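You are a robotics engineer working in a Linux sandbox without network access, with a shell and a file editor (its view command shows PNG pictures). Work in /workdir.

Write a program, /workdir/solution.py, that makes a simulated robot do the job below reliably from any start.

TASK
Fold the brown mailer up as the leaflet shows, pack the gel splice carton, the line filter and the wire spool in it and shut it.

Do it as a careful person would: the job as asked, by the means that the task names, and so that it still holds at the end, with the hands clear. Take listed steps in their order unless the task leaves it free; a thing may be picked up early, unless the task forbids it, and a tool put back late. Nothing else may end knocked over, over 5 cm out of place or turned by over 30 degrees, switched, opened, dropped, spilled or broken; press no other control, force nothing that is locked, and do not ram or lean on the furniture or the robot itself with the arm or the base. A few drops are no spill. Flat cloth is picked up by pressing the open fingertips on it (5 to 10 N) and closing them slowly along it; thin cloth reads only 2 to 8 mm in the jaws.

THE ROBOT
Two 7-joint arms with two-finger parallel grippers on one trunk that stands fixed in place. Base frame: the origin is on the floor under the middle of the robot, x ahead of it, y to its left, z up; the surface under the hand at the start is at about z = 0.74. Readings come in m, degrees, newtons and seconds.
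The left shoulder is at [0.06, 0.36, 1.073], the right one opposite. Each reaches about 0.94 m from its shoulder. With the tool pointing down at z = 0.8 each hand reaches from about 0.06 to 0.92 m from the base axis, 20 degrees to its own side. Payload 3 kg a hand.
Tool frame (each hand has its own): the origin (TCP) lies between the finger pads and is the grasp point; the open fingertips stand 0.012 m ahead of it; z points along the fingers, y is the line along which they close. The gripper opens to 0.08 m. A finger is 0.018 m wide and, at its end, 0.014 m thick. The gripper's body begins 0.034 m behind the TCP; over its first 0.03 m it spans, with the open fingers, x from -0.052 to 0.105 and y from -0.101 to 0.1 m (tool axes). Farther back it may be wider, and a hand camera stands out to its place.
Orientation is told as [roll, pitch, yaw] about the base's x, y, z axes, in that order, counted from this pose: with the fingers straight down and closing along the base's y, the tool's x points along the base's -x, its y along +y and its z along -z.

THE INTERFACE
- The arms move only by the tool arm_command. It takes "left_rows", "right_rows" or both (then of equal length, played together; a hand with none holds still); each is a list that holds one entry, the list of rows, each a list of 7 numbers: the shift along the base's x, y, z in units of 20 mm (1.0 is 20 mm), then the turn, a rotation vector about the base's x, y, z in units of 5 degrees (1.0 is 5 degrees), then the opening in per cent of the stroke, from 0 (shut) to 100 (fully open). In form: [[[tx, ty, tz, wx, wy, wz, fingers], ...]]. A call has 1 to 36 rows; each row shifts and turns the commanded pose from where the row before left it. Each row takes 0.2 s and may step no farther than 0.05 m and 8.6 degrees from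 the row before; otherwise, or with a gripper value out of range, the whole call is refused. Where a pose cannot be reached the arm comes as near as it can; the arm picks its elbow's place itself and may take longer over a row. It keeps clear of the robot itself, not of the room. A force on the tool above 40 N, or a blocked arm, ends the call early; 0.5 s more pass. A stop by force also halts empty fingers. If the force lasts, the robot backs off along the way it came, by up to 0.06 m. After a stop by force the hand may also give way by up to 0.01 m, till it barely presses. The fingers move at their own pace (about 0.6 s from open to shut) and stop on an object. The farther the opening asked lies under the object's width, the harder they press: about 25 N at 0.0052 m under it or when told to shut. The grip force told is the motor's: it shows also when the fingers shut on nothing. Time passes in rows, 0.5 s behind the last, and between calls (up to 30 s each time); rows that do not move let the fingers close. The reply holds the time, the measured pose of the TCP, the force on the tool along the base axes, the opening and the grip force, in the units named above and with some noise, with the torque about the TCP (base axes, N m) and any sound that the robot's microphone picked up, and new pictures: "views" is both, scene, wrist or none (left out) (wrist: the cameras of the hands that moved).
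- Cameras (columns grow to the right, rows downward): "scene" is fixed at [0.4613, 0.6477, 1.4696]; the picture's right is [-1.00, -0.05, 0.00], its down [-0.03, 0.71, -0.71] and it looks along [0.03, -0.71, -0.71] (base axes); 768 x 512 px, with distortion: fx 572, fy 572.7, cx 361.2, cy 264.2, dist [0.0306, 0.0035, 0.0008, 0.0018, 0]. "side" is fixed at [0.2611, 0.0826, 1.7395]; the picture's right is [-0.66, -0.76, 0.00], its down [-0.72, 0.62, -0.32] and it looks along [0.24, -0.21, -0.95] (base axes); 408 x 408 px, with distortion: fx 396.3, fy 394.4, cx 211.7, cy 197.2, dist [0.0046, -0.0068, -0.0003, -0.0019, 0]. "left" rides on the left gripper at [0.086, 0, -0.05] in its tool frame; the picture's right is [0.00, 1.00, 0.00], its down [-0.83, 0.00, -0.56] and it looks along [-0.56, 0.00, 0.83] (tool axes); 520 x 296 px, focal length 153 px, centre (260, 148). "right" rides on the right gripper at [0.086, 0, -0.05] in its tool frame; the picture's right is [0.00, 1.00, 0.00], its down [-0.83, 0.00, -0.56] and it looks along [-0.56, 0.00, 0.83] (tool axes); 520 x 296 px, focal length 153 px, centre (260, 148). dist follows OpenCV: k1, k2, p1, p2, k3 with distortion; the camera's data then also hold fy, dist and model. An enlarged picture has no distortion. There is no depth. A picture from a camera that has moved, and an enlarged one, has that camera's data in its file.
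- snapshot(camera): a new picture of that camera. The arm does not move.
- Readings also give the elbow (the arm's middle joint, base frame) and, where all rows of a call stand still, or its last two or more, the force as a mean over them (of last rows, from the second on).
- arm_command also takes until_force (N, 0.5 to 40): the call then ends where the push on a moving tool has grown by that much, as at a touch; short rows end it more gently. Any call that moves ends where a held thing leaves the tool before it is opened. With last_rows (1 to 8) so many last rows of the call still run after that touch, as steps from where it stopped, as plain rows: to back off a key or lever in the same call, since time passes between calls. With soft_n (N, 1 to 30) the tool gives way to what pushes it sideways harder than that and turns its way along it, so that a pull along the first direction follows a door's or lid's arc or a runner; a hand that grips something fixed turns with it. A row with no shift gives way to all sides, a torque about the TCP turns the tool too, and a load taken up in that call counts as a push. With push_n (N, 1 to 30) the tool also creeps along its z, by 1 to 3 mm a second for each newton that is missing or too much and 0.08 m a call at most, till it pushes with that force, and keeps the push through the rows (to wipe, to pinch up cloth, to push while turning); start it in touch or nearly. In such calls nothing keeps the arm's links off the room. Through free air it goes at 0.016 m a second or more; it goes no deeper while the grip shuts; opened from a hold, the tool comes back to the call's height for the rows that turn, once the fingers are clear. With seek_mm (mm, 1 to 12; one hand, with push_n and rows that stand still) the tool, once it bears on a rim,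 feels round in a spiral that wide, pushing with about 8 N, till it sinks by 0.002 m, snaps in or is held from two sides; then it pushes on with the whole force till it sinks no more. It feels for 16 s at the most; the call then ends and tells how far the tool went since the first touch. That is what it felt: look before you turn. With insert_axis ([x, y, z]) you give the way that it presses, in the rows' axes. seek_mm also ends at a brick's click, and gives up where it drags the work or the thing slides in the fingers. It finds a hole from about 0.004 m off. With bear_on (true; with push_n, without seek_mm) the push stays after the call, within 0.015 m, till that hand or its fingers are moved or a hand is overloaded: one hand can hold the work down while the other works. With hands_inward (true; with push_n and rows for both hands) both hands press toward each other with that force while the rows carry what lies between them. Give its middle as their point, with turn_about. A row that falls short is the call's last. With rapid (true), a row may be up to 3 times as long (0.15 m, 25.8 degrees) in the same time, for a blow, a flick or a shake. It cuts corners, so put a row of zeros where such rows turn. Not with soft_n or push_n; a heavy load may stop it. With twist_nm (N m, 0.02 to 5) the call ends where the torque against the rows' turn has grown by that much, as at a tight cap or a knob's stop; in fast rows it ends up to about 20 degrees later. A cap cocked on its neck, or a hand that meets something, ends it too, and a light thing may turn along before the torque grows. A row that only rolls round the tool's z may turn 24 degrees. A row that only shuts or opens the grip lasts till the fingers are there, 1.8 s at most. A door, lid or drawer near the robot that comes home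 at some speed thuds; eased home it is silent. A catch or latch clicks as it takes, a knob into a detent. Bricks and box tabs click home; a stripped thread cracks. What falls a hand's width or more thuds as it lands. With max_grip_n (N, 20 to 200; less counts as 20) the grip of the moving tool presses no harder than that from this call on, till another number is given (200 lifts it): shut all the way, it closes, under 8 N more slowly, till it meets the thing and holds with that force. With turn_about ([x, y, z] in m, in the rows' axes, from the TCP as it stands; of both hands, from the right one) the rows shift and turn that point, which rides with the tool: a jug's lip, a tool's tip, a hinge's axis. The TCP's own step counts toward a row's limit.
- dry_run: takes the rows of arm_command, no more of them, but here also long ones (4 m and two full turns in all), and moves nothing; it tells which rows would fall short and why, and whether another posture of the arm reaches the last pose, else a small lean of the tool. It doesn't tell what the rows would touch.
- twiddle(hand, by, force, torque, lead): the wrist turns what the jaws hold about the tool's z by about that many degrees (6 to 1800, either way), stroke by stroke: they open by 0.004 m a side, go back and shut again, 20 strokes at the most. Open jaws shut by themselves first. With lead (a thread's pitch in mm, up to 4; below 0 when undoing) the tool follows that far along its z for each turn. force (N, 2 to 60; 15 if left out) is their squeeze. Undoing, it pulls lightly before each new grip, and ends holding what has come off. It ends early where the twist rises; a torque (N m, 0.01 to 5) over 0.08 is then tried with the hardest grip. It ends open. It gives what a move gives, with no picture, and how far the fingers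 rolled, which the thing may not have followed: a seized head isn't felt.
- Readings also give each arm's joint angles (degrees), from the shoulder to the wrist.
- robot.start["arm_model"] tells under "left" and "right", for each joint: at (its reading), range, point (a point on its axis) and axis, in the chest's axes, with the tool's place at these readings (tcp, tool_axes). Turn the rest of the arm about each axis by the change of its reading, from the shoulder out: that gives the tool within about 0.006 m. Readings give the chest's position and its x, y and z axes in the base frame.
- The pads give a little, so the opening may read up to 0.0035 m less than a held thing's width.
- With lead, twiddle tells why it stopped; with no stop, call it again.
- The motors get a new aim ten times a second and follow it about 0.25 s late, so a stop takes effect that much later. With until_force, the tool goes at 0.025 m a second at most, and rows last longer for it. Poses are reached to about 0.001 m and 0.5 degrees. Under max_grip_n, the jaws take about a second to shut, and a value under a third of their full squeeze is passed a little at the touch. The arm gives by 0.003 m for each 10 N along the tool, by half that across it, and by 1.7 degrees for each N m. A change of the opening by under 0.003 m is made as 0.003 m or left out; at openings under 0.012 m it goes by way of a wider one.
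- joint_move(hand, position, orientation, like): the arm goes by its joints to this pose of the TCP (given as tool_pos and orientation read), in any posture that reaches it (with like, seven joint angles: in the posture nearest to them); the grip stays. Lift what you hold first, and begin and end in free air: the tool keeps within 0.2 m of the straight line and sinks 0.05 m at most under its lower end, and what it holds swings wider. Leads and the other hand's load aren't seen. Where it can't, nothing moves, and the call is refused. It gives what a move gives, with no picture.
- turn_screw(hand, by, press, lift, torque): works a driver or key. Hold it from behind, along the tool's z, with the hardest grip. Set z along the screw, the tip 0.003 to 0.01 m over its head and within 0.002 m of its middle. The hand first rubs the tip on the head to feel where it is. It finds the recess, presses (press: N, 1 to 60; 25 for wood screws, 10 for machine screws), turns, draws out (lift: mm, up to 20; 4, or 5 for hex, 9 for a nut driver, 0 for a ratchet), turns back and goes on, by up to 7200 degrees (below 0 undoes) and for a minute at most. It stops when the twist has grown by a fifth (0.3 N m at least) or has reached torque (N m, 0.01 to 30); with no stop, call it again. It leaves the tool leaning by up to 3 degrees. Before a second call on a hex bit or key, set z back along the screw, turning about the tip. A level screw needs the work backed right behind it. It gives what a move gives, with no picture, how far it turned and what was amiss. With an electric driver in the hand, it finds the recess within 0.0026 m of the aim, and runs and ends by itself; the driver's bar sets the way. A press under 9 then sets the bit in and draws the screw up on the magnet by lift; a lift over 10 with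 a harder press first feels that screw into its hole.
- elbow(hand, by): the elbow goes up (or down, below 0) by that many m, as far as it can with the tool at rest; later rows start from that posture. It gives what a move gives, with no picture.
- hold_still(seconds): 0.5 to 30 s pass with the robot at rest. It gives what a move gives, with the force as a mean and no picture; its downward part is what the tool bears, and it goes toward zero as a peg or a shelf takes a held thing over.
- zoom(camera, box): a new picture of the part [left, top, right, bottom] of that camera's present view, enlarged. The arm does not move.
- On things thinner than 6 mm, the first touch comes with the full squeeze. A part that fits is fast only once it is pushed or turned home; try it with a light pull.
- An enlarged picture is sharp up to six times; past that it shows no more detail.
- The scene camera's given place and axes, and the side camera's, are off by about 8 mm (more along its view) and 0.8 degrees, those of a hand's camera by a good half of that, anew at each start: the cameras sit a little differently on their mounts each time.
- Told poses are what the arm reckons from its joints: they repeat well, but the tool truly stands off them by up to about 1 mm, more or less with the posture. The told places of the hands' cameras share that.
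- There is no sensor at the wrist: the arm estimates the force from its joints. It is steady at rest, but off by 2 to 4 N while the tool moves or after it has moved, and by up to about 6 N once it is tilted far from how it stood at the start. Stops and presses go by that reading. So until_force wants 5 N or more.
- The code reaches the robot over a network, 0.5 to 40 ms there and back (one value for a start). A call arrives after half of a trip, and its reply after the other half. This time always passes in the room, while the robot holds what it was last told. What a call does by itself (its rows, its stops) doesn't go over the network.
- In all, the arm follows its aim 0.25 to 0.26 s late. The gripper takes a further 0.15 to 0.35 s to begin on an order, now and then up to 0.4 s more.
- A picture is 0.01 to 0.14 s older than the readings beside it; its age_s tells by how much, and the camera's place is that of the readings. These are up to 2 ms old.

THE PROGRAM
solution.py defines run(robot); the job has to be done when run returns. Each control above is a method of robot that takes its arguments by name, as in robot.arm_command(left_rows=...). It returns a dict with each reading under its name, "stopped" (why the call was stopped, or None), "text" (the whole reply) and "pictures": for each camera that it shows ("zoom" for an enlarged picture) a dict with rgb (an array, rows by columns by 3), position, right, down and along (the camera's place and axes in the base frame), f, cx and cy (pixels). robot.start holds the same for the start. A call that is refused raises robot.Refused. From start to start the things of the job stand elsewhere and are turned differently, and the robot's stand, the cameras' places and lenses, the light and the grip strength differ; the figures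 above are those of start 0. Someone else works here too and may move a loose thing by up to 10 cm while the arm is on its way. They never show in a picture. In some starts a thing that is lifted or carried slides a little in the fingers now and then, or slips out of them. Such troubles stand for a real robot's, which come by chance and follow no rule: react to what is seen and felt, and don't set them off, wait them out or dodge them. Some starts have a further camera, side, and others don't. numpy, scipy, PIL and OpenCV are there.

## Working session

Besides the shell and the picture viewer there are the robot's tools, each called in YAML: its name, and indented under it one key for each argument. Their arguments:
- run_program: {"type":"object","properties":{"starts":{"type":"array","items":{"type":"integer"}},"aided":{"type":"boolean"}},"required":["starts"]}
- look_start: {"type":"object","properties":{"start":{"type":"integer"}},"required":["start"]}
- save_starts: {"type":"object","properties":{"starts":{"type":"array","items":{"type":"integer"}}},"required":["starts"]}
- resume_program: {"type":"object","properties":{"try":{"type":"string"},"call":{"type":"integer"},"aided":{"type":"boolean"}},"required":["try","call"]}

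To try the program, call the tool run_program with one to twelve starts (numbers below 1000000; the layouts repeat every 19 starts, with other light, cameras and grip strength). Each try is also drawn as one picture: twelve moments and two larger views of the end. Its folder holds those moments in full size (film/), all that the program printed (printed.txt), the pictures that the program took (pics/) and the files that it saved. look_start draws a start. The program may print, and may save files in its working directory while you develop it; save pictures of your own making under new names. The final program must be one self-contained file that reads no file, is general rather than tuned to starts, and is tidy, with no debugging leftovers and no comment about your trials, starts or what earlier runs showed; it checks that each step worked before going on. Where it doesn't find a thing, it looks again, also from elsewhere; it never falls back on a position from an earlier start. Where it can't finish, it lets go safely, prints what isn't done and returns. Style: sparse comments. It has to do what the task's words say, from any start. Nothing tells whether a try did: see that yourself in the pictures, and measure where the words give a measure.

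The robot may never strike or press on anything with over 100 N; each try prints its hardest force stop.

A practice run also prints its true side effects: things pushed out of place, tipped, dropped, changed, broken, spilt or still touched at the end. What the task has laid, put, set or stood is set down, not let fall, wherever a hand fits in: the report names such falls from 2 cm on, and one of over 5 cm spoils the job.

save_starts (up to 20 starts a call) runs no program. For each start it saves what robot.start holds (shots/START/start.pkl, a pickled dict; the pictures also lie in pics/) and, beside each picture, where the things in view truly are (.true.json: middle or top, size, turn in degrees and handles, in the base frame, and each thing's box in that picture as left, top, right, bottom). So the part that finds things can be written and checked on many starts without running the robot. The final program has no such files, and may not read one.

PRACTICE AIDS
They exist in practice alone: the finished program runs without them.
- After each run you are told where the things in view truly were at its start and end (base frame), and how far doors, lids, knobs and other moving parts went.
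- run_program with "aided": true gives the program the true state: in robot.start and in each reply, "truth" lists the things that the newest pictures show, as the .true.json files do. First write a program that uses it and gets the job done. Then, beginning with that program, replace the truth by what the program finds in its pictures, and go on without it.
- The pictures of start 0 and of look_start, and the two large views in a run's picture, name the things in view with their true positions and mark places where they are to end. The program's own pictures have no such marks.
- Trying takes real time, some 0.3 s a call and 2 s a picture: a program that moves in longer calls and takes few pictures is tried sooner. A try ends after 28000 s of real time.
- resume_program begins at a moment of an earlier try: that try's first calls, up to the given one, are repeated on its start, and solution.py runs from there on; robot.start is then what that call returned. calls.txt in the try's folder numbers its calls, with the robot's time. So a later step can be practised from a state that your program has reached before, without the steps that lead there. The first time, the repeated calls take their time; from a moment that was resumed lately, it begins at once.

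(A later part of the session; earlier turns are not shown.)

run_program:
  starts: [50,52,53,54,58,59,60,62,64,66,70,87]
  aided: true

```text
start 50: the program ran to its end; ended at 667 s after 394 calls; force stops 1, the hardest at 40 N; side effects: none; picture: runs/082_start50/film.png
truly, at the start (base frame, m): brown mailer middle [0.554, 0.042, 0.741], turned 148.0 degrees; gel splice carton middle [0.696, -0.29, 0.748], turned 11.0 degrees; brown mailer inside top [0.552, 0.039, 0.743], turned 148.0 degrees; line filter middle [0.555, -0.294, 0.749], turned 88.0 degrees; wire spool middle [0.606, 0.26, 0.748], turned -86.0 degrees; brown mailer front wall middle [0.598, 0.114, 0.741], turned to 0.0 degrees (shut 90.0, open 0.0); brown mailer right front ear middle [0.506, 0.17, 0.741], turned to -0.0 degrees (shut 90.0, open 0.0); brown mailer left front ear middle [0.689, 0.057, 0.741], turned to -0.0 degrees (shut 90.0, open 0.0); splice tray middle [0.685, 0.475, 0.745], turned -1.0 degrees; brown mailer left lid wing middle [0.552, -0.154, 0.741], turned to 0.0 degrees (shut 90.0, open 0.0); brown mailer right outer wall middle [0.45, 0.106, 0.741], turned to -0.0 degrees (shut 90.0, open 0.0); brown mailer tuck flap middle [0.423, -0.169, 0.741], turned to -0.0 degrees (shut 90.0, open 0.0); brown mailer right wall top middle [0.419, 0.126, 0.741], turned to -0.0 degrees (shut 90.0, open 0.0); brown mailer left outer wall middle [0.658, -0.022, 0.741], turned to -0.0 degrees (shut 90.0, open 0.0); brown mailer lid middle [0.465, -0.101, 0.741], turned to -0.0 degrees (shut 90.0, open 0.0); brown mailer right inner wall middle [0.388, 0.144, 0.741], turned to -0.0 degrees (shut 90.0, open 0.0)
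truly, at the end (base frame, m): brown mailer middle [0.434, -0.001, 0.741], turned -90.0 degrees; gel splice carton middle [0.42, -0.125, 0.748], turned -1.0 degrees; brown mailer inside top [0.438, -0.001, 0.743], turned -90.0 degrees; line filter middle [0.597, -0.359, 0.749], turned 0.0 degrees; wire spool middle [0.696, 0.313, 0.748], turned -57.0 degrees; brown mailer left lid wing middle [0.489, 0.101, 0.858], turned to -1.2 degrees (shut 90.0, open 0.0); brown mailer right lid wing middle [0.49, -0.102, 0.858], turned to -1.2 degrees (shut 90.0, open 0.0); brown mailer left wall top middle [0.433, 0.084, 0.808], turned to 92.6 degrees (shut 90.0, open 0.0); brown mailer right wall top middle [0.434, -0.086, 0.808], turned to 91.5 degrees (shut 90.0, open 0.0); brown mailer left outer wall middle [0.433, 0.088, 0.775], turned to 89.6 degrees (shut 90.0, open 0.0); brown mailer right outer wall middle [0.435, -0.089, 0.775], turned to 89.6 degrees (shut 90.0, open 0.0); brown mailer left front ear middle [0.404, 0.084, 0.774], turned to 89.4 degrees (shut 90.0, open 0.0); brown mailer right front ear middle [0.405, -0.086, 0.774], turned to 89.4 degrees (shut 90.0, open 0.0); brown mailer left inner wall middle [0.433, 0.081, 0.776], turned to 86.8 degrees (shut 90.0, open 0.0); brown mailer right inner wall middle [0.434, -0.082, 0.776], turned to 87.9 degrees (shut 90.0, open 0.0); brown mailer left back ear middle [0.463, 0.084, 0.774], turned to 89.4 degrees (shut 90.0, open 0.0)
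truly, parts that move: brown mailer front wall turns from 90 (shut) to 0 (open) degrees: 0 at the start, 0 to 141.1 on the way, 89.3 at the end; brown mailer right front ear turns from 90 (shut) to 0 (open) degrees: -0 at the start, -12.7 to 159.3 on the way, 89.4 at the end; brown mailer left front ear turns from 90 (shut) to 0 (open) degrees: -0 at the start, -12.7 to 160 on the way, 89.4 at the end; brown mailer left lid wing turns from 90 (shut) to 0 (open) degrees: 0 at the start, -1.3 to 1.3 on the way, -1.2 at the end; brown mailer right outer wall turns from 90 (shut) to 0 (open) degrees: -0 at the start, -0 to 90.5 on the way, 89.6 at the end; brown mailer tuck flap turns from 90 (shut) to 0 (open) degrees: -0 at the start, -0 to -0 on the way, 0 at the end; brown mailer right wall top turns from 90 (shut) to 0 (open) degrees: -0 at the start, -0.1 to 98.4 on the way, 91.5 at the end; brown mailer left outer wall turns from 90 (shut) to 0 (open) degrees: -0 at the start, -0 to 90.5 on the way, 89.6 at the end
raise the front wall: a hand ran into something
pack the gel splice carton: the gel splice carton is not in the mailer
pack the gel splice carton: the gel splice carton cannot be gripped
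pack the gel splice carton: the gel splice carton cannot be gripped
pack the gel splice carton: the gel splice carton cannot be gripped
TROUBLE 394 Trouble('failed: pack the gel splice carton') []

start 52: the program ran to its end; ended at 717 s after 403 calls; force stops 1, the hardest at 40 N; side effects: none; picture: runs/082_start52/film.png
truly, at the start (base frame, m): brown mailer middle [0.374, -0.009, 0.741], turned -117.0 degrees; gel splice carton middle [0.594, -0.246, 0.748], turned -158.0 degrees; brown mailer inside top [0.378, -0.011, 0.743], turned -117.0 degrees; line filter middle [0.365, -0.26, 0.749], turned -3.0 degrees; wire spool middle [0.487, 0.262, 0.748], turned -69.0 degrees; leaflet middle [0.789, 0.082, 0.873], turned -85.0 degrees; brown mailer left inner wall middle [0.463, 0.164, 0.741], turned to -0.0 degrees (shut 90.0, open 0.0); brown mailer left wall top middle [0.447, 0.132, 0.741], turned to -0.0 degrees (shut 90.0, open 0.0); brown mailer right lid wing middle [0.477, -0.176, 0.741], turned to 0.0 degrees (shut 90.0, open 0.0); brown mailer left back ear middle [0.498, 0.048, 0.741], turned to 0.0 degrees (shut 90.0, open 0.0); brown mailer left outer wall middle [0.43, 0.099, 0.741], turned to -0.0 degrees (shut 90.0, open 0.0); brown mailer left lid wing middle [0.57, 0.004, 0.741], turned to 0.0 degrees (shut 90.0, open 0.0); brown mailer tuck flap middle [0.595, -0.123, 0.741], turned to -0.0 degrees (shut 90.0, open 0.0); brown mailer right back ear middle [0.399, -0.143, 0.741], turned to 0.0 degrees (shut 90.0, open 0.0); splice tray middle [0.585, 0.475, 0.745], turned -1.0 degrees; brown mailer lid middle [0.524, -0.086, 0.741], turned to -0.0 degrees (shut 90.0, open 0.0)
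truly, at the end (base frame, m): brown mailer middle [0.377, 0.003, 0.741], turned -88.0 degrees; gel splice carton middle [0.378, -0.02, 0.751], turned -177.0 degrees; brown mailer inside top [0.381, 0.003, 0.743], turned -88.0 degrees; line filter middle [0.379, 0.03, 0.752], turned 2.0 degrees; wire spool middle [0.374, -0.017, 0.768], turned -37.0 degrees; brown mailer left wall top middle [0.373, 0.088, 0.808], turned to 92.7 degrees (shut 90.0, open 0.0); brown mailer lid middle [0.378, 0.003, 0.806], turned to 91.5 degrees (shut 90.0, open 0.0); brown mailer left lid wing middle [0.376, 0.078, 0.782], turned to 95.0 degrees (shut 90.0, open 0.0); brown mailer left inner wall middle [0.374, 0.084, 0.776], turned to 86.7 degrees (shut 90.0, open 0.0); brown mailer left outer wall middle [0.373, 0.091, 0.775], turned to 89.6 degrees (shut 90.0, open 0.0); brown mailer left back ear middle [0.402, 0.089, 0.773], turned to 89.5 degrees (shut 90.0, open 0.0); brown mailer left front ear middle [0.344, 0.087, 0.774], turned to 89.5 degrees (shut 90.0, open 0.0); brown mailer back wall middle [0.428, 0.005, 0.775], turned to 91.0 degrees (shut 90.0, open 0.0); brown mailer right wall top middle [0.381, -0.082, 0.808], turned to 93.3 degrees (shut 90.0, open 0.0); brown mailer tuck flap middle [0.328, 0.001, 0.774], turned to 88.1 degrees (shut 90.0, open 0.0); brown mailer front wall middle [0.325, 0.001, 0.775], turned to 89.4 degrees (shut 90.0, open 0.0)
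truly, parts that move: brown mailer left inner wall turns from 90 (shut) to 0 (open) degrees: -0 at the start, -0 to 111 on the way, 86.7 at the end; brown mailer left wall top turns from 90 (shut) to 0 (open) degrees: -0 at the start, -0 to 99.1 on the way, 92.7 at the end; brown mailer right lid wing turns from 90 (shut) to 0 (open) degrees: 0 at the start, -0.3 to 162.5 on the way, 94.9 at the end; brown mailer left back ear turns from 90 (shut) to 0 (open) degrees: 0 at the start, 0 to 151.9 on the way, 89.5 at the end; brown mailer left outer wall turns from 90 (shut) to 0 (open) degrees: -0 at the start, -0 to 90.4 on the way, 89.6 at the end; brown mailer left lid wing turns from 90 (shut) to 0 (open) degrees: 0 at the start, -0.4 to 160.5 on the way, 95 at the end; brown mailer tuck flap turns from 90 (shut) to 0 (open) degrees: -0 at the start, -0.5 to 119.6 on the way, 88.1 at the end; brown mailer right back ear turns from 90 (shut) to 0 (open) degrees: 0 at the start, 0 to 152.6 on the way, 89.5 at the end
raise the front wall: a hand ran into something
DONE

start 53: the program ran to its end; ended at 790 s after 448 calls; force stops 2, the hardest at 40 N; side effects: none; picture: runs/082_start53/film.png
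truly, at the start (base frame, m): brown mailer middle [0.395, 0.077, 0.741], turned -111.0 degrees; gel splice carton middle [0.376, -0.209, 0.748], turned -162.0 degrees; brown mailer inside top [0.398, 0.076, 0.743], turned -111.0 degrees; line filter middle [0.497, -0.186, 0.749], turned 131.0 degrees; wire spool middle [0.569, 0.371, 0.748], turned -2.0 degrees; brown mailer right lid wing middle [0.515, -0.077, 0.741], turned to 0.0 degrees (shut 90.0, open 0.0); brown mailer left inner wall middle [0.464, 0.259, 0.741], turned to -0.0 degrees (shut 90.0, open 0.0); brown mailer right back ear middle [0.434, -0.053, 0.741], turned to 0.0 degrees (shut 90.0, open 0.0); brown mailer tuck flap middle [0.626, -0.011, 0.741], turned to -0.0 degrees (shut 90.0, open 0.0); brown mailer lid middle [0.552, 0.017, 0.741], turned to -0.0 degrees (shut 90.0, open 0.0); brown mailer left wall top middle [0.451, 0.226, 0.741], turned to -0.0 degrees (shut 90.0, open 0.0); brown mailer left outer wall middle [0.438, 0.191, 0.741], turned to -0.0 degrees (shut 90.0, open 0.0); brown mailer back wall middle [0.474, 0.047, 0.741], turned to -0.0 degrees (shut 90.0, open 0.0); brown mailer left back ear middle [0.511, 0.148, 0.741], turned to 0.0 degrees (shut 90.0, open 0.0); brown mailer right outer wall middle [0.351, -0.037, 0.741], turned to -0.0 degrees (shut 90.0, open 0.0); brown mailer right wall top middle [0.338, -0.071, 0.741], turned to -0.0 degrees (shut 90.0, open 0.0)
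truly, at the end (base frame, m): brown mailer middle [0.442, 0.028, 0.741], turned -87.0 degrees; gel splice carton middle [0.442, 0.002, 0.751], turned -177.0 degrees; brown mailer inside top [0.446, 0.029, 0.743], turned -87.0 degrees; line filter middle [0.44, 0.053, 0.752], turned -178.0 degrees; wire spool middle [0.436, 0.005, 0.768], turned 30.0 degrees; brown mailer left wall top middle [0.437, 0.113, 0.808], turned to 91.6 degrees (shut 90.0, open 0.0); brown mailer lid middle [0.442, 0.028, 0.806], turned to 91.5 degrees (shut 90.0, open 0.0); brown mailer left lid wing middle [0.44, 0.102, 0.782], turned to 96.8 degrees (shut 90.0, open 0.0); brown mailer left inner wall middle [0.438, 0.11, 0.776], turned to 87.7 degrees (shut 90.0, open 0.0); brown mailer left outer wall middle [0.437, 0.117, 0.775], turned to 89.6 degrees (shut 90.0, open 0.0); brown mailer left back ear middle [0.466, 0.115, 0.773], turned to 89.5 degrees (shut 90.0, open 0.0); brown mailer left front ear middle [0.408, 0.112, 0.774], turned to 89.4 degrees (shut 90.0, open 0.0); brown mailer right wall top middle [0.446, -0.057, 0.808], turned to 91.3 degrees (shut 90.0, open 0.0); brown mailer back wall middle [0.492, 0.031, 0.775], turned to 91.1 degrees (shut 90.0, open 0.0); brown mailer tuck flap middle [0.393, 0.026, 0.774], turned to 88.1 degrees (shut 90.0, open 0.0); brown mailer front wall middle [0.39, 0.026, 0.775], turned to 89.3 degrees (shut 90.0, open 0.0)
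truly, parts that move: brown mailer right lid wing turns from 90 (shut) to 0 (open) degrees: 0 at the start, 0 to 157.8 on the way, 92.6 at the end; brown mailer left inner wall turns from 90 (shut) to 0 (open) degrees: -0 at the start, -0 to 107.4 on the way, 87.7 at the end; brown mailer right back ear turns from 90 (shut) to 0 (open) degrees: 0 at the start, 0 to 152.5 on the way, 89.5 at the end; brown mailer tuck flap turns from 90 (shut) to 0 (open) degrees: -0 at the start, -0 to 115.1 on the way, 88.1 at the end; brown mailer lid turns from 90 (shut) to 0 (open) degrees: -0 at the start, -12.4 to 91.5 on the way, 91.5 at the end; brown mailer left wall top turns from 90 (shut) to 0 (open) degrees: -0 at the start, -0 to 99.5 on the way, 91.6 at the end; brown mailer left outer wall turns from 90 (shut) to 0 (open) degrees: -0 at the start, -0 to 90.4 on the way, 89.6 at the end; brown mailer back wall turns from 90 (shut) to 0 (open) degrees: -0 at the start, -0 to 91.1 on the way, 91.1 at the end
raise the front wall: a hand ran into something
raise the front wall: a hand ran into something
DONE

start 54: the program ran to its end; ended at 790 s after 459 calls; force stops 0; side effects: none; picture: runs/082_start54/film.png
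truly, at the start (base frame, m): brown mailer middle [0.371, 0.151, 0.741], turned -97.0 degrees; gel splice carton middle [0.404, -0.166, 0.748], turned 101.0 degrees; brown mailer inside top [0.375, 0.151, 0.743], turned -97.0 degrees; line filter middle [0.595, -0.056, 0.749], turned 125.0 degrees; wire spool middle [0.582, 0.331, 0.748], turned -114.0 degrees; brown mailer left back ear middle [0.468, 0.247, 0.741], turned to 0.0 degrees (shut 90.0, open 0.0); brown mailer left outer wall middle [0.387, 0.272, 0.741], turned to -0.0 degrees (shut 90.0, open 0.0); brown mailer left wall top middle [0.391, 0.309, 0.741], turned to -0.0 degrees (shut 90.0, open 0.0); brown mailer left inner wall middle [0.396, 0.344, 0.741], turned to -0.0 degrees (shut 90.0, open 0.0); brown mailer left lid wing middle [0.551, 0.23, 0.741], turned to 0.0 degrees (shut 90.0, open 0.0); brown mailer back wall middle [0.455, 0.14, 0.741], turned to -0.0 degrees (shut 90.0, open 0.0); brown mailer right lid wing middle [0.524, 0.029, 0.741], turned to 0.0 degrees (shut 90.0, open 0.0); brown mailer left front ear middle [0.302, 0.269, 0.741], turned to -0.0 degrees (shut 90.0, open 0.0); brown mailer right back ear middle [0.44, 0.034, 0.741], turned to 0.0 degrees (shut 90.0, open 0.0); brown mailer right inner wall middle [0.346, -0.042, 0.741], turned to -0.0 degrees (shut 90.0, open 0.0); brown mailer lid middle [0.538, 0.129, 0.741], turned to -0.0 degrees (shut 90.0, open 0.0)
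truly, at the end (base frame, m): brown mailer middle [0.385, 0.033, 0.741], turned -86.0 degrees; gel splice carton middle [0.387, 0.007, 0.751], turned 5.0 degrees; brown mailer inside top [0.389, 0.033, 0.743], turned -86.0 degrees; line filter middle [0.381, 0.059, 0.752], turned 4.0 degrees; wire spool middle [0.378, 0.01, 0.768], turned -80.0 degrees; brown mailer left wall top middle [0.379, 0.118, 0.808], turned to 91.7 degrees (shut 90.0, open 0.0); brown mailer lid middle [0.385, 0.033, 0.806], turned to 91.5 degrees (shut 90.0, open 0.0); brown mailer left lid wing middle [0.381, 0.107, 0.782], turned to 96.5 degrees (shut 90.0, open 0.0); brown mailer left inner wall middle [0.379, 0.114, 0.776], turned to 87.7 degrees (shut 90.0, open 0.0); brown mailer left outer wall middle [0.378, 0.121, 0.775], turned to 89.6 degrees (shut 90.0, open 0.0); brown mailer left back ear middle [0.407, 0.12, 0.773], turned to 89.5 degrees (shut 90.0, open 0.0); brown mailer left front ear middle [0.35, 0.116, 0.774], turned to 89.5 degrees (shut 90.0, open 0.0); brown mailer back wall middle [0.435, 0.037, 0.775], turned to 91.1 degrees (shut 90.0, open 0.0); brown mailer front wall middle [0.333, 0.029, 0.775], turned to 89.3 degrees (shut 90.0, open 0.0); brown mailer tuck flap middle [0.336, 0.03, 0.774], turned to 88.1 degrees (shut 90.0, open 0.0); brown mailer right wall top middle [0.391, -0.052, 0.809], turned to 88.6 degrees (shut 90.0, open 0.0)
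truly, parts that move: brown mailer left back ear turns from 90 (shut) to 0 (open) degrees: 0 at the start, 0 to 157.4 on the way, 89.5 at the end; brown mailer left outer wall turns from 90 (shut) to 0 (open) degrees: -0 at the start, -0 to 90.4 on the way, 89.6 at the end; brown mailer left wall top turns from 90 (shut) to 0 (open) degrees: -0 at the start, -0.1 to 99.1 on the way, 91.7 at the end; brown mailer left inner wall turns from 90 (shut) to 0 (open) degrees: -0 at the start, -0 to 102.9 on the way, 87.7 at the end; brown mailer left lid wing turns from 90 (shut) to 0 (open) degrees: 0 at the start, 0 to 161.9 on the way, 96.5 at the end; brown mailer back wall turns from 90 (shut) to 0 (open) degrees: -0 at the start, -0 to 91.1 on the way, 91.1 at the end; brown mailer right lid wing turns from 90 (shut) to 0 (open) degrees: 0 at the start, -0.9 to 158.6 on the way, 92.6 at the end; brown mailer left front ear turns from 90 (shut) to 0 (open) degrees: -0 at the start, -18.9 to 160.1 on the way, 89.5 at the end
DONE

start 58: the program ran to its end; ended at 739 s after 404 calls; force stops 1, the hardest at 40 N; side effects: none; picture: runs/082_start58/film.png
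truly, at the start (base frame, m): brown mailer middle [0.363, 0.025, 0.741], turned -101.0 degrees; gel splice carton middle [0.444, -0.267, 0.748], turned 155.0 degrees; brown mailer inside top [0.367, 0.024, 0.743], turned -101.0 degrees; line filter middle [0.573, -0.212, 0.749], turned 142.0 degrees; wire spool middle [0.49, 0.294, 0.748], turned -80.0 degrees; brown mailer right lid wing middle [0.509, -0.107, 0.741], turned to 0.0 degrees (shut 90.0, open 0.0); brown mailer right back ear middle [0.425, -0.097, 0.741], turned to 0.0 degrees (shut 90.0, open 0.0); brown mailer right inner wall middle [0.326, -0.166, 0.741], turned to -0.0 degrees (shut 90.0, open 0.0); brown mailer right wall top middle [0.333, -0.131, 0.741], turned to -0.0 degrees (shut 90.0, open 0.0); brown mailer lid middle [0.529, -0.007, 0.741], turned to -0.0 degrees (shut 90.0, open 0.0); brown mailer right outer wall middle [0.34, -0.095, 0.741], turned to -0.0 degrees (shut 90.0, open 0.0); brown mailer tuck flap middle [0.607, -0.022, 0.741], turned to -0.0 degrees (shut 90.0, open 0.0); brown mailer back wall middle [0.447, 0.009, 0.741], turned to -0.0 degrees (shut 90.0, open 0.0); brown mailer left inner wall middle [0.4, 0.216, 0.741], turned to -0.0 degrees (shut 90.0, open 0.0); brown mailer left lid wing middle [0.547, 0.093, 0.741], turned to 0.0 degrees (shut 90.0, open 0.0); brown mailer left back ear middle [0.466, 0.115, 0.741], turned to 0.0 degrees (shut 90.0, open 0.0)
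truly, at the end (base frame, m): brown mailer middle [0.397, 0.001, 0.741], turned -87.0 degrees; gel splice carton middle [0.397, -0.023, 0.751], turned -177.0 degrees; brown mailer inside top [0.401, 0.002, 0.743], turned -87.0 degrees; line filter middle [0.393, 0.027, 0.752], turned -177.0 degrees; wire spool middle [0.392, -0.021, 0.768], turned -47.0 degrees; brown mailer left wall top middle [0.392, 0.086, 0.808], turned to 91.3 degrees (shut 90.0, open 0.0); brown mailer lid middle [0.397, 0.001, 0.806], turned to 91.5 degrees (shut 90.0, open 0.0); brown mailer left lid wing middle [0.395, 0.076, 0.782], turned to 95.0 degrees (shut 90.0, open 0.0); brown mailer left inner wall middle [0.392, 0.083, 0.776], turned to 88.1 degrees (shut 90.0, open 0.0); brown mailer left outer wall middle [0.392, 0.09, 0.775], turned to 89.6 degrees (shut 90.0, open 0.0); brown mailer left back ear middle [0.42, 0.088, 0.773], turned to 89.5 degrees (shut 90.0, open 0.0); brown mailer left front ear middle [0.363, 0.085, 0.774], turned to 89.5 degrees (shut 90.0, open 0.0); brown mailer back wall middle [0.448, 0.004, 0.775], turned to 91.0 degrees (shut 90.0, open 0.0); brown mailer right wall top middle [0.402, -0.084, 0.808], turned to 91.2 degrees (shut 90.0, open 0.0); brown mailer tuck flap middle [0.348, -0.001, 0.774], turned to 88.1 degrees (shut 90.0, open 0.0); brown mailer front wall middle [0.345, -0.002, 0.775], turned to 89.3 degrees (shut 90.0, open 0.0)
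truly, parts that move: brown mailer right lid wing turns from 90 (shut) to 0 (open) degrees: 0 at the start, -1.6 to 159.3 on the way, 93.5 at the end; brown mailer right back ear turns from 90 (shut) to 0 (open) degrees: 0 at the start, 0 to 154.4 on the way, 89.5 at the end; brown mailer right inner wall turns from 90 (shut) to 0 (open) degrees: -0 at the start, -0 to 118.4 on the way, 88.2 at the end; brown mailer right wall top turns from 90 (shut) to 0 (open) degrees: -0 at the start, -0 to 97.5 on the way, 91.2 at the end; brown mailer lid turns from 90 (shut) to 0 (open) degrees: -0 at the start, -13 to 91.5 on the way, 91.5 at the end; brown mailer right outer wall turns from 90 (shut) to 0 (open) degrees: -0 at the start, -0.1 to 90.5 on the way, 89.6 at the end; brown mailer tuck flap turns from 90 (shut) to 0 (open) degrees: -0 at the start, -0 to 120.4 on the way, 88.1 at the end; brown mailer back wall turns from 90 (shut) to 0 (open) degrees: -0 at the start, -0.4 to 91.2 on the way, 91 at the end
raise the front wall: a hand ran into something
DONE

start 59: the program ran to its end; ended at 882 s after 484 calls; force stops 0; side effects: none; picture: runs/082_start59/film.png
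truly, at the start (base frame, m): brown mailer middle [0.677, -0.007, 0.741], turned 77.0 degrees; gel splice carton middle [0.495, -0.335, 0.748], turned -173.0 degrees; brown mailer inside top [0.673, -0.006, 0.743], turned 77.0 degrees; line filter middle [0.489, -0.259, 0.749], turned 50.0 degrees; wire spool middle [0.593, 0.19, 0.748], turned 37.0 degrees; brown mailer right inner wall middle [0.72, 0.183, 0.741], turned to -0.0 degrees (shut 90.0, open 0.0); brown mailer right wall top middle [0.712, 0.148, 0.741], turned to -0.0 degrees (shut 90.0, open 0.0); brown mailer right back ear middle [0.619, 0.116, 0.741], turned to 0.0 degrees (shut 90.0, open 0.0); brown mailer right outer wall middle [0.704, 0.112, 0.741], turned to -0.0 degrees (shut 90.0, open 0.0); brown mailer right lid wing middle [0.535, 0.129, 0.741], turned to 0.0 degrees (shut 90.0, open 0.0); brown mailer left inner wall middle [0.634, -0.197, 0.741], turned to -0.0 degrees (shut 90.0, open 0.0); brown mailer left wall top middle [0.642, -0.162, 0.741], turned to -0.0 degrees (shut 90.0, open 0.0); brown mailer right front ear middle [0.782, 0.079, 0.741], turned to -0.0 degrees (shut 90.0, open 0.0); brown mailer back wall middle [0.594, 0.011, 0.741], turned to -0.0 degrees (shut 90.0, open 0.0); brown mailer left outer wall middle [0.65, -0.126, 0.741], turned to -0.0 degrees (shut 90.0, open 0.0); brown mailer lid middle [0.513, 0.03, 0.741], turned to -0.0 degrees (shut 90.0, open 0.0)
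truly, at the end (base frame, m): brown mailer middle [0.459, 0.0, 0.741], turned -88.0 degrees; gel splice carton middle [0.463, -0.023, 0.751], turned -178.0 degrees; brown mailer inside top [0.463, 0.0, 0.743], turned -88.0 degrees; line filter middle [0.461, 0.027, 0.752], turned 2.0 degrees; wire spool middle [0.452, -0.022, 0.768], turned 90.0 degrees; brown mailer left wall top middle [0.456, 0.085, 0.808], turned to 92.1 degrees (shut 90.0, open 0.0); brown mailer lid middle [0.459, 0.0, 0.806], turned to 91.5 degrees (shut 90.0, open 0.0); brown mailer left lid wing middle [0.458, 0.074, 0.782], turned to 96.7 degrees (shut 90.0, open 0.0); brown mailer left inner wall middle [0.456, 0.082, 0.776], turned to 87.3 degrees (shut 90.0, open 0.0); brown mailer left outer wall middle [0.456, 0.089, 0.775], turned to 89.6 degrees (shut 90.0, open 0.0); brown mailer left front ear middle [0.427, 0.084, 0.774], turned to 89.4 degrees (shut 90.0, open 0.0); brown mailer left back ear middle [0.484, 0.086, 0.773], turned to 89.5 degrees (shut 90.0, open 0.0); brown mailer back wall middle [0.51, 0.002, 0.775], turned to 91.1 degrees (shut 90.0, open 0.0); brown mailer right wall top middle [0.462, -0.085, 0.808], turned to 91.6 degrees (shut 90.0, open 0.0); brown mailer front wall middle [0.407, -0.002, 0.775], turned to 89.3 degrees (shut 90.0, open 0.0); brown mailer tuck flap middle [0.41, -0.002, 0.774], turned to 88.1 degrees (shut 90.0, open 0.0)
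truly, parts that move: brown mailer right inner wall turns from 90 (shut) to 0 (open) degrees: -0 at the start, -0 to 114.9 on the way, 87.7 at the end; brown mailer right wall top turns from 90 (shut) to 0 (open) degrees: -0 at the start, -0 to 95.7 on the way, 91.6 at the end; brown mailer right back ear turns from 90 (shut) to 0 (open) degrees: 0 at the start, 0 to 152.3 on the way, 89.5 at the end; brown mailer right outer wall turns from 90 (shut) to 0 (open) degrees: -0 at the start, -0 to 90.4 on the way, 89.6 at the end; brown mailer right lid wing turns from 90 (shut) to 0 (open) degrees: 0 at the start, 0 to 159.2 on the way, 93.4 at the end; brown mailer left inner wall turns from 90 (shut) to 0 (open) degrees: -0 at the start, -0 to 100.9 on the way, 87.3 at the end; brown mailer left wall top turns from 90 (shut) to 0 (open) degrees: -0 at the start, -0 to 98.8 on the way, 92.1 at the end; brown mailer right front ear turns from 90 (shut) to 0 (open) degrees: -0 at the start, -11.2 to 157 on the way, 89.6 at the end
DONE

start 60: the program ran to its end; ended at 828 s after 452 calls; force stops 1, the hardest at 40 N; side effects: post splices on the floor; picture: runs/082_start60/film.png
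truly, at the start (base frame, m): brown mailer middle [0.496, -0.047, 0.741], turned 129.0 degrees; gel splice carton middle [0.542, -0.302, 0.748], turned -42.0 degrees; brown mailer inside top [0.493, -0.05, 0.743], turned 129.0 degrees; line filter middle [0.393, -0.323, 0.749], turned 117.0 degrees; wire spool middle [0.645, 0.257, 0.748], turned -103.0 degrees; brown mailer right front ear middle [0.493, 0.089, 0.741], turned to -0.0 degrees (shut 90.0, open 0.0); brown mailer right wall top middle [0.396, 0.076, 0.741], turned to -0.0 degrees (shut 90.0, open 0.0); brown mailer right inner wall middle [0.373, 0.104, 0.741], turned to -0.0 degrees (shut 90.0, open 0.0); brown mailer right outer wall middle [0.419, 0.048, 0.741], turned to -0.0 degrees (shut 90.0, open 0.0); brown mailer left inner wall middle [0.619, -0.198, 0.741], turned to -0.0 degrees (shut 90.0, open 0.0); brown mailer left wall top middle [0.596, -0.17, 0.741], turned to -0.0 degrees (shut 90.0, open 0.0); brown mailer left back ear middle [0.499, -0.183, 0.741], turned to 0.0 degrees (shut 90.0, open 0.0); brown mailer front wall middle [0.562, 0.006, 0.741], turned to 0.0 degrees (shut 90.0, open 0.0); brown mailer left lid wing middle [0.429, -0.232, 0.741], turned to 0.0 degrees (shut 90.0, open 0.0); brown mailer left outer wall middle [0.573, -0.142, 0.741], turned to -0.0 degrees (shut 90.0, open 0.0); brown mailer right back ear middle [0.363, -0.016, 0.741], turned to 0.0 degrees (shut 90.0, open 0.0)
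truly, at the end (base frame, m): brown mailer middle [0.578, 0.216, 0.755], turned -155.0 degrees; gel splice carton middle [0.228, -0.379, 0.033], turned -34.0 degrees; brown mailer inside top [0.58, 0.212, 0.756], turned -155.0 degrees; line filter middle [0.393, -0.323, 0.749], turned 117.0 degrees; wire spool middle [0.687, 0.302, 0.748], turned -74.0 degrees; splice tray middle [0.635, 0.525, 0.745], turned -1.0 degrees; brown mailer right lid wing middle [0.555, 0.026, 0.761], turned to -0.8 degrees (shut 90.0, open 0.0); brown mailer tuck flap middle [0.678, 0.002, 0.793], turned to -0.0 degrees (shut 90.0, open 0.0); splice tray middle [0.635, 0.61, 0.745], turned 2.0 degrees; brown mailer front wall middle [0.561, 0.253, 0.801], turned to 89.4 degrees (shut 90.0, open 0.0); brown mailer left front ear middle [0.647, 0.269, 0.794], turned to 89.4 degrees (shut 90.0, open 0.0); brown mailer lid middle [0.647, 0.068, 0.761], turned to 23.5 degrees (shut 90.0, open 0.0); brown mailer right back ear middle [0.536, 0.106, 0.764], turned to 90.0 degrees (shut 90.0, open 0.0); splice tray middle [0.635, 0.695, 0.745], turned 1.0 degrees; brown mailer left wall top middle [0.663, 0.235, 0.82], turned to 92.3 degrees (shut 90.0, open 0.0); brown mailer right wall top middle [0.509, 0.163, 0.82], turned to 90.3 degrees (shut 90.0, open 0.0)
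truly, parts that move: brown mailer right front ear turns from 90 (shut) to 0 (open) degrees: -0 at the start, -17 to 162.8 on the way, 89.4 at the end; brown mailer right wall top turns from 90 (shut) to 0 (open) degrees: -0 at the start, -0 to 99.3 on the way, 90.3 at the end; brown mailer right inner wall turns from 90 (shut) to 0 (open) degrees: -0 at the start, -0 to 117.8 on the way, 89.1 at the end; brown mailer right outer wall turns from 90 (shut) to 0 (open) degrees: -0 at the start, -0 to 90.5 on the way, 89.6 at the end; brown mailer left inner wall turns from 90 (shut) to 0 (open) degrees: -0 at the start, -0 to 110 on the way, 87.1 at the end; brown mailer left wall top turns from 90 (shut) to 0 (open) degrees: -0 at the start, -0.1 to 98.4 on the way, 92.3 at the end; brown mailer left back ear turns from 90 (shut) to 0 (open) degrees: 0 at the start, 0 to 151.4 on the way, 89.1 at the end; brown mailer front wall turns from 90 (shut) to 0 (open) degrees: 0 at the start, 0 to 142.6 on the way, 89.4 at the end
raise the front wall: a hand ran into something
lock the right side: the right hand is held up
lock the right side: the mailer does not look as it should
lock the left side: the mailer does not look as it should
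pack the gel splice carton: the gel splice carton does not go in
pack the gel splice carton: the gel splice carton does not go in
pack the gel splice carton: the gel splice carton does not go in
pack the gel splice carton: the gel splice carton is not found
TROUBLE 452 Trouble('failed: pack the gel splice carton') []

start 62: the program ran to its end; ended at 728 s after 404 calls; force stops 0; side effects: none; picture: runs/082_start62/film.png
truly, at the start (base frame, m): brown mailer middle [0.467, -0.009, 0.741], turned -51.0 degrees; gel splice carton middle [0.449, -0.29, 0.748], turned -176.0 degrees; brown mailer inside top [0.47, -0.007, 0.743], turned -51.0 degrees; line filter middle [0.585, -0.267, 0.749], turned -26.0 degrees; wire spool middle [0.791, 0.243, 0.748], turned 53.0 degrees; brown mailer left lid wing middle [0.533, 0.175, 0.741], turned to 0.0 degrees (shut 90.0, open 0.0); brown mailer lid middle [0.598, 0.097, 0.741], turned to -0.0 degrees (shut 90.0, open 0.0); brown mailer tuck flap middle [0.659, 0.147, 0.741], turned to -0.0 degrees (shut 90.0, open 0.0); brown mailer left back ear middle [0.464, 0.127, 0.741], turned to 0.0 degrees (shut 90.0, open 0.0); brown mailer back wall middle [0.533, 0.044, 0.741], turned to -0.0 degrees (shut 90.0, open 0.0); brown mailer left outer wall middle [0.39, 0.085, 0.741], turned to -0.0 degrees (shut 90.0, open 0.0); brown mailer right lid wing middle [0.661, 0.017, 0.741], turned to 0.0 degrees (shut 90.0, open 0.0); brown mailer left wall top middle [0.367, 0.114, 0.741], turned to -0.0 degrees (shut 90.0, open 0.0); brown mailer left inner wall middle [0.344, 0.142, 0.741], turned to -0.0 degrees (shut 90.0, open 0.0); brown mailer right back ear middle [0.599, -0.041, 0.741], turned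 to 0.0 degrees (shut 90.0, open 0.0); brown mailer right inner wall middle [0.589, -0.161, 0.741], turned to -0.0 degrees (shut 90.0, open 0.0)
truly, at the end (base frame, m): brown mailer middle [0.432, 0.028, 0.741], turned -86.0 degrees; gel splice carton middle [0.437, 0.007, 0.751], turned -176.0 degrees; brown mailer inside top [0.436, 0.029, 0.743], turned -86.0 degrees; line filter middle [0.435, 0.058, 0.752], turned 3.0 degrees; wire spool middle [0.427, 0.007, 0.768], turned 116.0 degrees; brown mailer left wall top middle [0.426, 0.113, 0.808], turned to 91.1 degrees (shut 90.0, open 0.0); brown mailer lid middle [0.433, 0.029, 0.806], turned to 91.5 degrees (shut 90.0, open 0.0); brown mailer left lid wing middle [0.429, 0.103, 0.782], turned to 96.3 degrees (shut 90.0, open 0.0); brown mailer left inner wall middle [0.427, 0.11, 0.776], turned to 88.3 degrees (shut 90.0, open 0.0); brown mailer left outer wall middle [0.426, 0.117, 0.775], turned to 89.6 degrees (shut 90.0, open 0.0); brown mailer left back ear middle [0.455, 0.115, 0.773], turned to 89.5 degrees (shut 90.0, open 0.0); brown mailer left front ear middle [0.397, 0.111, 0.774], turned to 89.4 degrees (shut 90.0, open 0.0); brown mailer back wall middle [0.483, 0.032, 0.775], turned to 91.1 degrees (shut 90.0, open 0.0); brown mailer right wall top middle [0.438, -0.057, 0.808], turned to 90.7 degrees (shut 90.0, open 0.0); brown mailer tuck flap middle [0.383, 0.025, 0.774], turned to 88.1 degrees (shut 90.0, open 0.0); brown mailer front wall middle [0.38, 0.025, 0.775], turned to 89.3 degrees (shut 90.0, open 0.0)
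truly, parts that move: brown mailer left lid wing turns from 90 (shut) to 0 (open) degrees: 0 at the start, -0.7 to 161.8 on the way, 96.3 at the end; brown mailer lid turns from 90 (shut) to 0 (open) degrees: -0 at the start, -10.9 to 91.5 on the way, 91.5 at the end; brown mailer tuck flap turns from 90 (shut) to 0 (open) degrees: -0 at the start, -0 to 115.2 on the way, 88.1 at the end; brown mailer left back ear turns from 90 (shut) to 0 (open) degrees: 0 at the start, 0 to 153.6 on the way, 89.5 at the end; brown mailer back wall turns from 90 (shut) to 0 (open) degrees: -0 at the start, -0.4 to 91.1 on the way, 91.1 at the end; brown mailer left outer wall turns from 90 (shut) to 0 (open) degrees: -0 at the start, -0 to 90.4 on the way, 89.6 at the end; brown mailer right lid wing turns from 90 (shut) to 0 (open) degrees: 0 at the start, -0.4 to 161.3 on the way, 94.7 at the end; brown mailer left wall top turns from 90 (shut) to 0 (open) degrees: -0 at the start, -0 to 97.9 on the way, 91.1 at the end
DONE

start 64: the program ran to its end; ended at 805 s after 462 calls; force stops 0; side effects: none; picture: runs/082_start64/film.png
truly, at the start (base frame, m): brown mailer middle [0.491, 0.126, 0.741], turned -83.0 degrees; gel splice carton middle [0.482, -0.224, 0.748], turned 7.0 degrees; brown mailer inside top [0.495, 0.127, 0.743], turned -83.0 degrees; line filter middle [0.631, -0.098, 0.749], turned 33.0 degrees; wire spool middle [0.671, 0.369, 0.748], turned -129.0 degrees; brown mailer left outer wall middle [0.476, 0.247, 0.741], turned to -0.0 degrees (shut 90.0, open 0.0); brown mailer left back ear middle [0.56, 0.243, 0.741], turned to 0.0 degrees (shut 90.0, open 0.0); brown mailer left wall top middle [0.471, 0.284, 0.741],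 turned to -0.0 degrees (shut 90.0, open 0.0); brown mailer left inner wall middle [0.467, 0.32, 0.741], turned to -0.0 degrees (shut 90.0, open 0.0); brown mailer back wall middle [0.575, 0.137, 0.741], turned to -0.0 degrees (shut 90.0, open 0.0); brown mailer left front ear middle [0.394, 0.223, 0.741], turned to -0.0 degrees (shut 90.0, open 0.0); brown mailer left lid wing middle [0.645, 0.248, 0.741], turned to 0.0 degrees (shut 90.0, open 0.0); brown mailer front wall middle [0.407, 0.116, 0.741], turned to 0.0 degrees (shut 90.0, open 0.0); brown mailer lid middle [0.658, 0.147, 0.741], turned to -0.0 degrees (shut 90.0, open 0.0); brown mailer right back ear middle [0.587, 0.03, 0.741], turned to 0.0 degrees (shut 90.0, open 0.0); brown mailer right outer wall middle [0.506, 0.005, 0.741], turned to -0.0 degrees (shut 90.0, open 0.0)
truly, at the end (base frame, m): brown mailer middle [0.444, 0.032, 0.741], turned -86.0 degrees; gel splice carton middle [0.445, 0.008, 0.751], turned 5.0 degrees; brown mailer inside top [0.448, 0.033, 0.743], turned -86.0 degrees; line filter middle [0.442, 0.058, 0.752], turned 4.0 degrees; wire spool middle [0.441, 0.012, 0.768], turned -95.0 degrees; brown mailer left wall top middle [0.438, 0.117, 0.808], turned to 91.2 degrees (shut 90.0, open 0.0); brown mailer lid middle [0.444, 0.032, 0.806], turned to 91.5 degrees (shut 90.0, open 0.0); brown mailer left lid wing middle [0.441, 0.106, 0.782], turned to 97.5 degrees (shut 90.0, open 0.0); brown mailer left inner wall middle [0.438, 0.114, 0.776], turned to 88.1 degrees (shut 90.0, open 0.0); brown mailer left outer wall middle [0.438, 0.121, 0.775], turned to 89.6 degrees (shut 90.0, open 0.0); brown mailer left back ear middle [0.466, 0.119, 0.773], turned to 89.5 degrees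 (shut 90.0, open 0.0); brown mailer left front ear middle [0.409, 0.115, 0.774], turned to 89.4 degrees (shut 90.0, open 0.0); brown mailer back wall middle [0.494, 0.036, 0.775], turned to 91.1 degrees (shut 90.0, open 0.0); brown mailer right wall top middle [0.449, -0.053, 0.809], turned to 87.8 degrees (shut 90.0, open 0.0); brown mailer front wall middle [0.392, 0.029, 0.775], turned to 89.3 degrees (shut 90.0, open 0.0); brown mailer tuck flap middle [0.395, 0.029, 0.774], turned to 88.1 degrees (shut 90.0, open 0.0)
truly, parts that move: brown mailer left outer wall turns from 90 (shut) to 0 (open) degrees: -0 at the start, -0 to 90.4 on the way, 89.6 at the end; brown mailer left back ear turns from 90 (shut) to 0 (open) degrees: 0 at the start, 0 to 154.9 on the way, 89.5 at the end; brown mailer left wall top turns from 90 (shut) to 0 (open) degrees: -0 at the start, -0.1 to 99.3 on the way, 91.2 at the end; brown mailer left inner wall turns from 90 (shut) to 0 (open) degrees: -0 at the start, -0 to 113.7 on the way, 88.1 at the end; brown mailer back wall turns from 90 (shut) to 0 (open) degrees: -0 at the start, -0.3 to 91.1 on the way, 91.1 at the end; brown mailer left front ear turns from 90 (shut) to 0 (open) degrees: -0 at the start, -14.5 to 161.5 on the way, 89.4 at the end; brown mailer left lid wing turns from 90 (shut) to 0 (open) degrees: 0 at the start, -0.8 to 163.4 on the way, 97.5 at the end; brown mailer front wall turns from 90 (shut) to 0 (open) degrees: 0 at the start, 0 to 142 on the way, 89.3 at the end
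DONE

start 66: the program ran to its end; ended at 728 s after 406 calls; force stops 0; side effects: none; picture: runs/082_start66/film.png
truly, at the start (base frame, m): brown mailer middle [0.379, -0.017, 0.741], turned -76.0 degrees; gel splice carton middle [0.587, -0.202, 0.748], turned 178.0 degrees; brown mailer inside top [0.383, -0.016, 0.743], turned -76.0 degrees; line filter middle [0.429, -0.332, 0.749], turned -144.0 degrees; wire spool middle [0.601, 0.184, 0.748], turned -34.0 degrees; brown mailer tuck flap middle [0.62, 0.044, 0.741], turned to -0.0 degrees (shut 90.0, open 0.0); leaflet middle [0.821, -0.032, 0.873], turned -87.0 degrees; brown mailer right inner wall middle [0.427, -0.206, 0.741], turned to -0.0 degrees (shut 90.0, open 0.0); brown mailer right wall top middle [0.418, -0.171, 0.741], turned to -0.0 degrees (shut 90.0, open 0.0); brown mailer left lid wing middle [0.518, 0.123, 0.741], turned to 0.0 degrees (shut 90.0, open 0.0); brown mailer lid middle [0.543, 0.024, 0.741], turned to -0.0 degrees (shut 90.0, open 0.0); brown mailer right back ear middle [0.487, -0.101, 0.741], turned to 0.0 degrees (shut 90.0, open 0.0); brown mailer right outer wall middle [0.409, -0.135, 0.741], turned to -0.0 degrees (shut 90.0, open 0.0); brown mailer right lid wing middle [0.567, -0.074, 0.741], turned to 0.0 degrees (shut 90.0, open 0.0); brown mailer back wall middle [0.462, 0.004, 0.741], turned to -0.0 degrees (shut 90.0, open 0.0); brown mailer left back ear middle [0.434, 0.108, 0.741], turned to 0.0 degrees (shut 90.0, open 0.0)
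truly, at the end (base frame, m): brown mailer middle [0.386, 0.0, 0.741], turned -86.0 degrees; gel splice carton middle [0.389, -0.024, 0.751], turned -175.0 degrees; brown mailer inside top [0.39, 0.0, 0.743], turned -86.0 degrees; line filter middle [0.386, 0.027, 0.752], turned -176.0 degrees; wire spool middle [0.383, -0.022, 0.768], turned 0.0 degrees; brown mailer left wall top middle [0.38, 0.084, 0.808], turned to 93.0 degrees (shut 90.0, open 0.0); brown mailer lid middle [0.386, 0.0, 0.806], turned to 91.5 degrees (shut 90.0, open 0.0); brown mailer left lid wing middle [0.382, 0.075, 0.782], turned to 94.1 degrees (shut 90.0, open 0.0); brown mailer left inner wall middle [0.38, 0.081, 0.776], turned to 86.3 degrees (shut 90.0, open 0.0); brown mailer left outer wall middle [0.379, 0.088, 0.775], turned to 89.6 degrees (shut 90.0, open 0.0); brown mailer left back ear middle [0.408, 0.087, 0.773], turned to 89.5 degrees (shut 90.0, open 0.0); brown mailer left front ear middle [0.35, 0.082, 0.774], turned to 89.4 degrees (shut 90.0, open 0.0); brown mailer back wall middle [0.437, 0.004, 0.775], turned to 91.1 degrees (shut 90.0, open 0.0); brown mailer right wall top middle [0.393, -0.085, 0.808], turned to 91.1 degrees (shut 90.0, open 0.0); brown mailer tuck flap middle [0.337, -0.004, 0.774], turned to 88.1 degrees (shut 90.0, open 0.0); brown mailer front wall middle [0.334, -0.004, 0.775], turned to 89.3 degrees (shut 90.0, open 0.0)
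truly, parts that move: brown mailer tuck flap turns from 90 (shut) to 0 (open) degrees: -0 at the start, -0 to 119.2 on the way, 88.1 at the end; brown mailer right inner wall turns from 90 (shut) to 0 (open) degrees: -0 at the start, -0 to 117.4 on the way, 88.3 at the end; brown mailer right wall top turns from 90 (shut) to 0 (open) degrees: -0 at the start, -0 to 99.3 on the way, 91.1 at the end; brown mailer left lid wing turns from 90 (shut) to 0 (open) degrees: 0 at the start, 0 to 159.8 on the way, 94.1 at the end; brown mailer lid turns from 90 (shut) to 0 (open) degrees: -0 at the start, -12.6 to 91.5 on the way, 91.5 at the end; brown mailer right back ear turns from 90 (shut) to 0 (open) degrees: 0 at the start, 0 to 155 on the way, 89.5 at the end; brown mailer right outer wall turns from 90 (shut) to 0 (open) degrees: -0 at the start, -0 to 90.5 on the way, 89.6 at the end; brown mailer right lid wing turns from 90 (shut) to 0 (open) degrees: 0 at the start, -0.6 to 160.1 on the way, 94 at the end
DONE

start 70: the program ran to its end; ended at 705 s after 382 calls; force stops 0; side effects: none; picture: runs/082_start70/film.png
truly, at the start (base frame, m): brown mailer middle [0.418, 0.014, 0.741], turned -123.0 degrees; gel splice carton middle [0.407, -0.345, 0.748], turned 72.0 degrees; brown mailer inside top [0.422, 0.012, 0.743], turned -123.0 degrees; line filter middle [0.496, -0.265, 0.749], turned 28.0 degrees; wire spool middle [0.519, 0.321, 0.748], turned 153.0 degrees; brown mailer right lid wing middle [0.504, -0.162, 0.741], turned to 0.0 degrees (shut 90.0, open 0.0); brown mailer left inner wall middle [0.525, 0.178, 0.741], turned to -0.0 degrees (shut 90.0, open 0.0); brown mailer left wall top middle [0.505, 0.148,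 0.741], turned to -0.0 degrees (shut 90.0, open 0.0); brown mailer left outer wall middle [0.485, 0.117, 0.741], turned to -0.0 degrees (shut 90.0, open 0.0); brown mailer left back ear middle [0.547, 0.059, 0.741], turned to 0.0 degrees (shut 90.0, open 0.0); brown mailer tuck flap middle [0.626, -0.121, 0.741], turned to -0.0 degrees (shut 90.0, open 0.0); brown mailer right back ear middle [0.43, -0.121, 0.741], turned to 0.0 degrees (shut 90.0, open 0.0); brown mailer lid middle [0.56, -0.078, 0.741], turned to -0.0 degrees (shut 90.0, open 0.0); brown mailer left lid wing middle [0.615, 0.008, 0.741], turned to 0.0 degrees (shut 90.0, open 0.0); brown mailer left front ear middle [0.407, 0.15, 0.741], turned to -0.0 degrees (shut 90.0, open 0.0); brown mailer back wall middle [0.49, -0.032, 0.741], turned to -0.0 degrees (shut 90.0, open 0.0)
truly, at the end (base frame, m): brown mailer middle [0.376, -0.005, 0.741], turned -87.0 degrees; gel splice carton middle [0.378, -0.028, 0.751], turned 3.0 degrees; brown mailer inside top [0.38, -0.005, 0.743], turned -87.0 degrees; line filter middle [0.376, 0.022, 0.752], turned 3.0 degrees; wire spool middle [0.371, -0.028, 0.768], turned -171.0 degrees; brown mailer left wall top middle [0.371, 0.08, 0.808], turned to 90.9 degrees (shut 90.0, open 0.0); brown mailer lid middle [0.376, -0.005, 0.806], turned to 91.5 degrees (shut 90.0, open 0.0); brown mailer left lid wing middle [0.374, 0.069, 0.782], turned to 96.5 degrees (shut 90.0, open 0.0); brown mailer left inner wall middle [0.372, 0.077, 0.776], turned to 88.5 degrees (shut 90.0, open 0.0); brown mailer left outer wall middle [0.371, 0.084, 0.775], turned to 89.6 degrees (shut 90.0, open 0.0); brown mailer left back ear middle [0.4, 0.082, 0.773], turned to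 89.5 degrees (shut 90.0, open 0.0); brown mailer left front ear middle [0.342, 0.079, 0.774], turned to 89.4 degrees (shut 90.0, open 0.0); brown mailer back wall middle [0.427, -0.002, 0.775], turned to 91.1 degrees (shut 90.0, open 0.0); brown mailer right wall top middle [0.38, -0.09, 0.808], turned to 91.5 degrees (shut 90.0, open 0.0); brown mailer front wall middle [0.324, -0.007, 0.775], turned to 89.3 degrees (shut 90.0, open 0.0); brown mailer tuck flap middle [0.327, -0.007, 0.774], turned to 88.1 degrees (shut 90.0, open 0.0)
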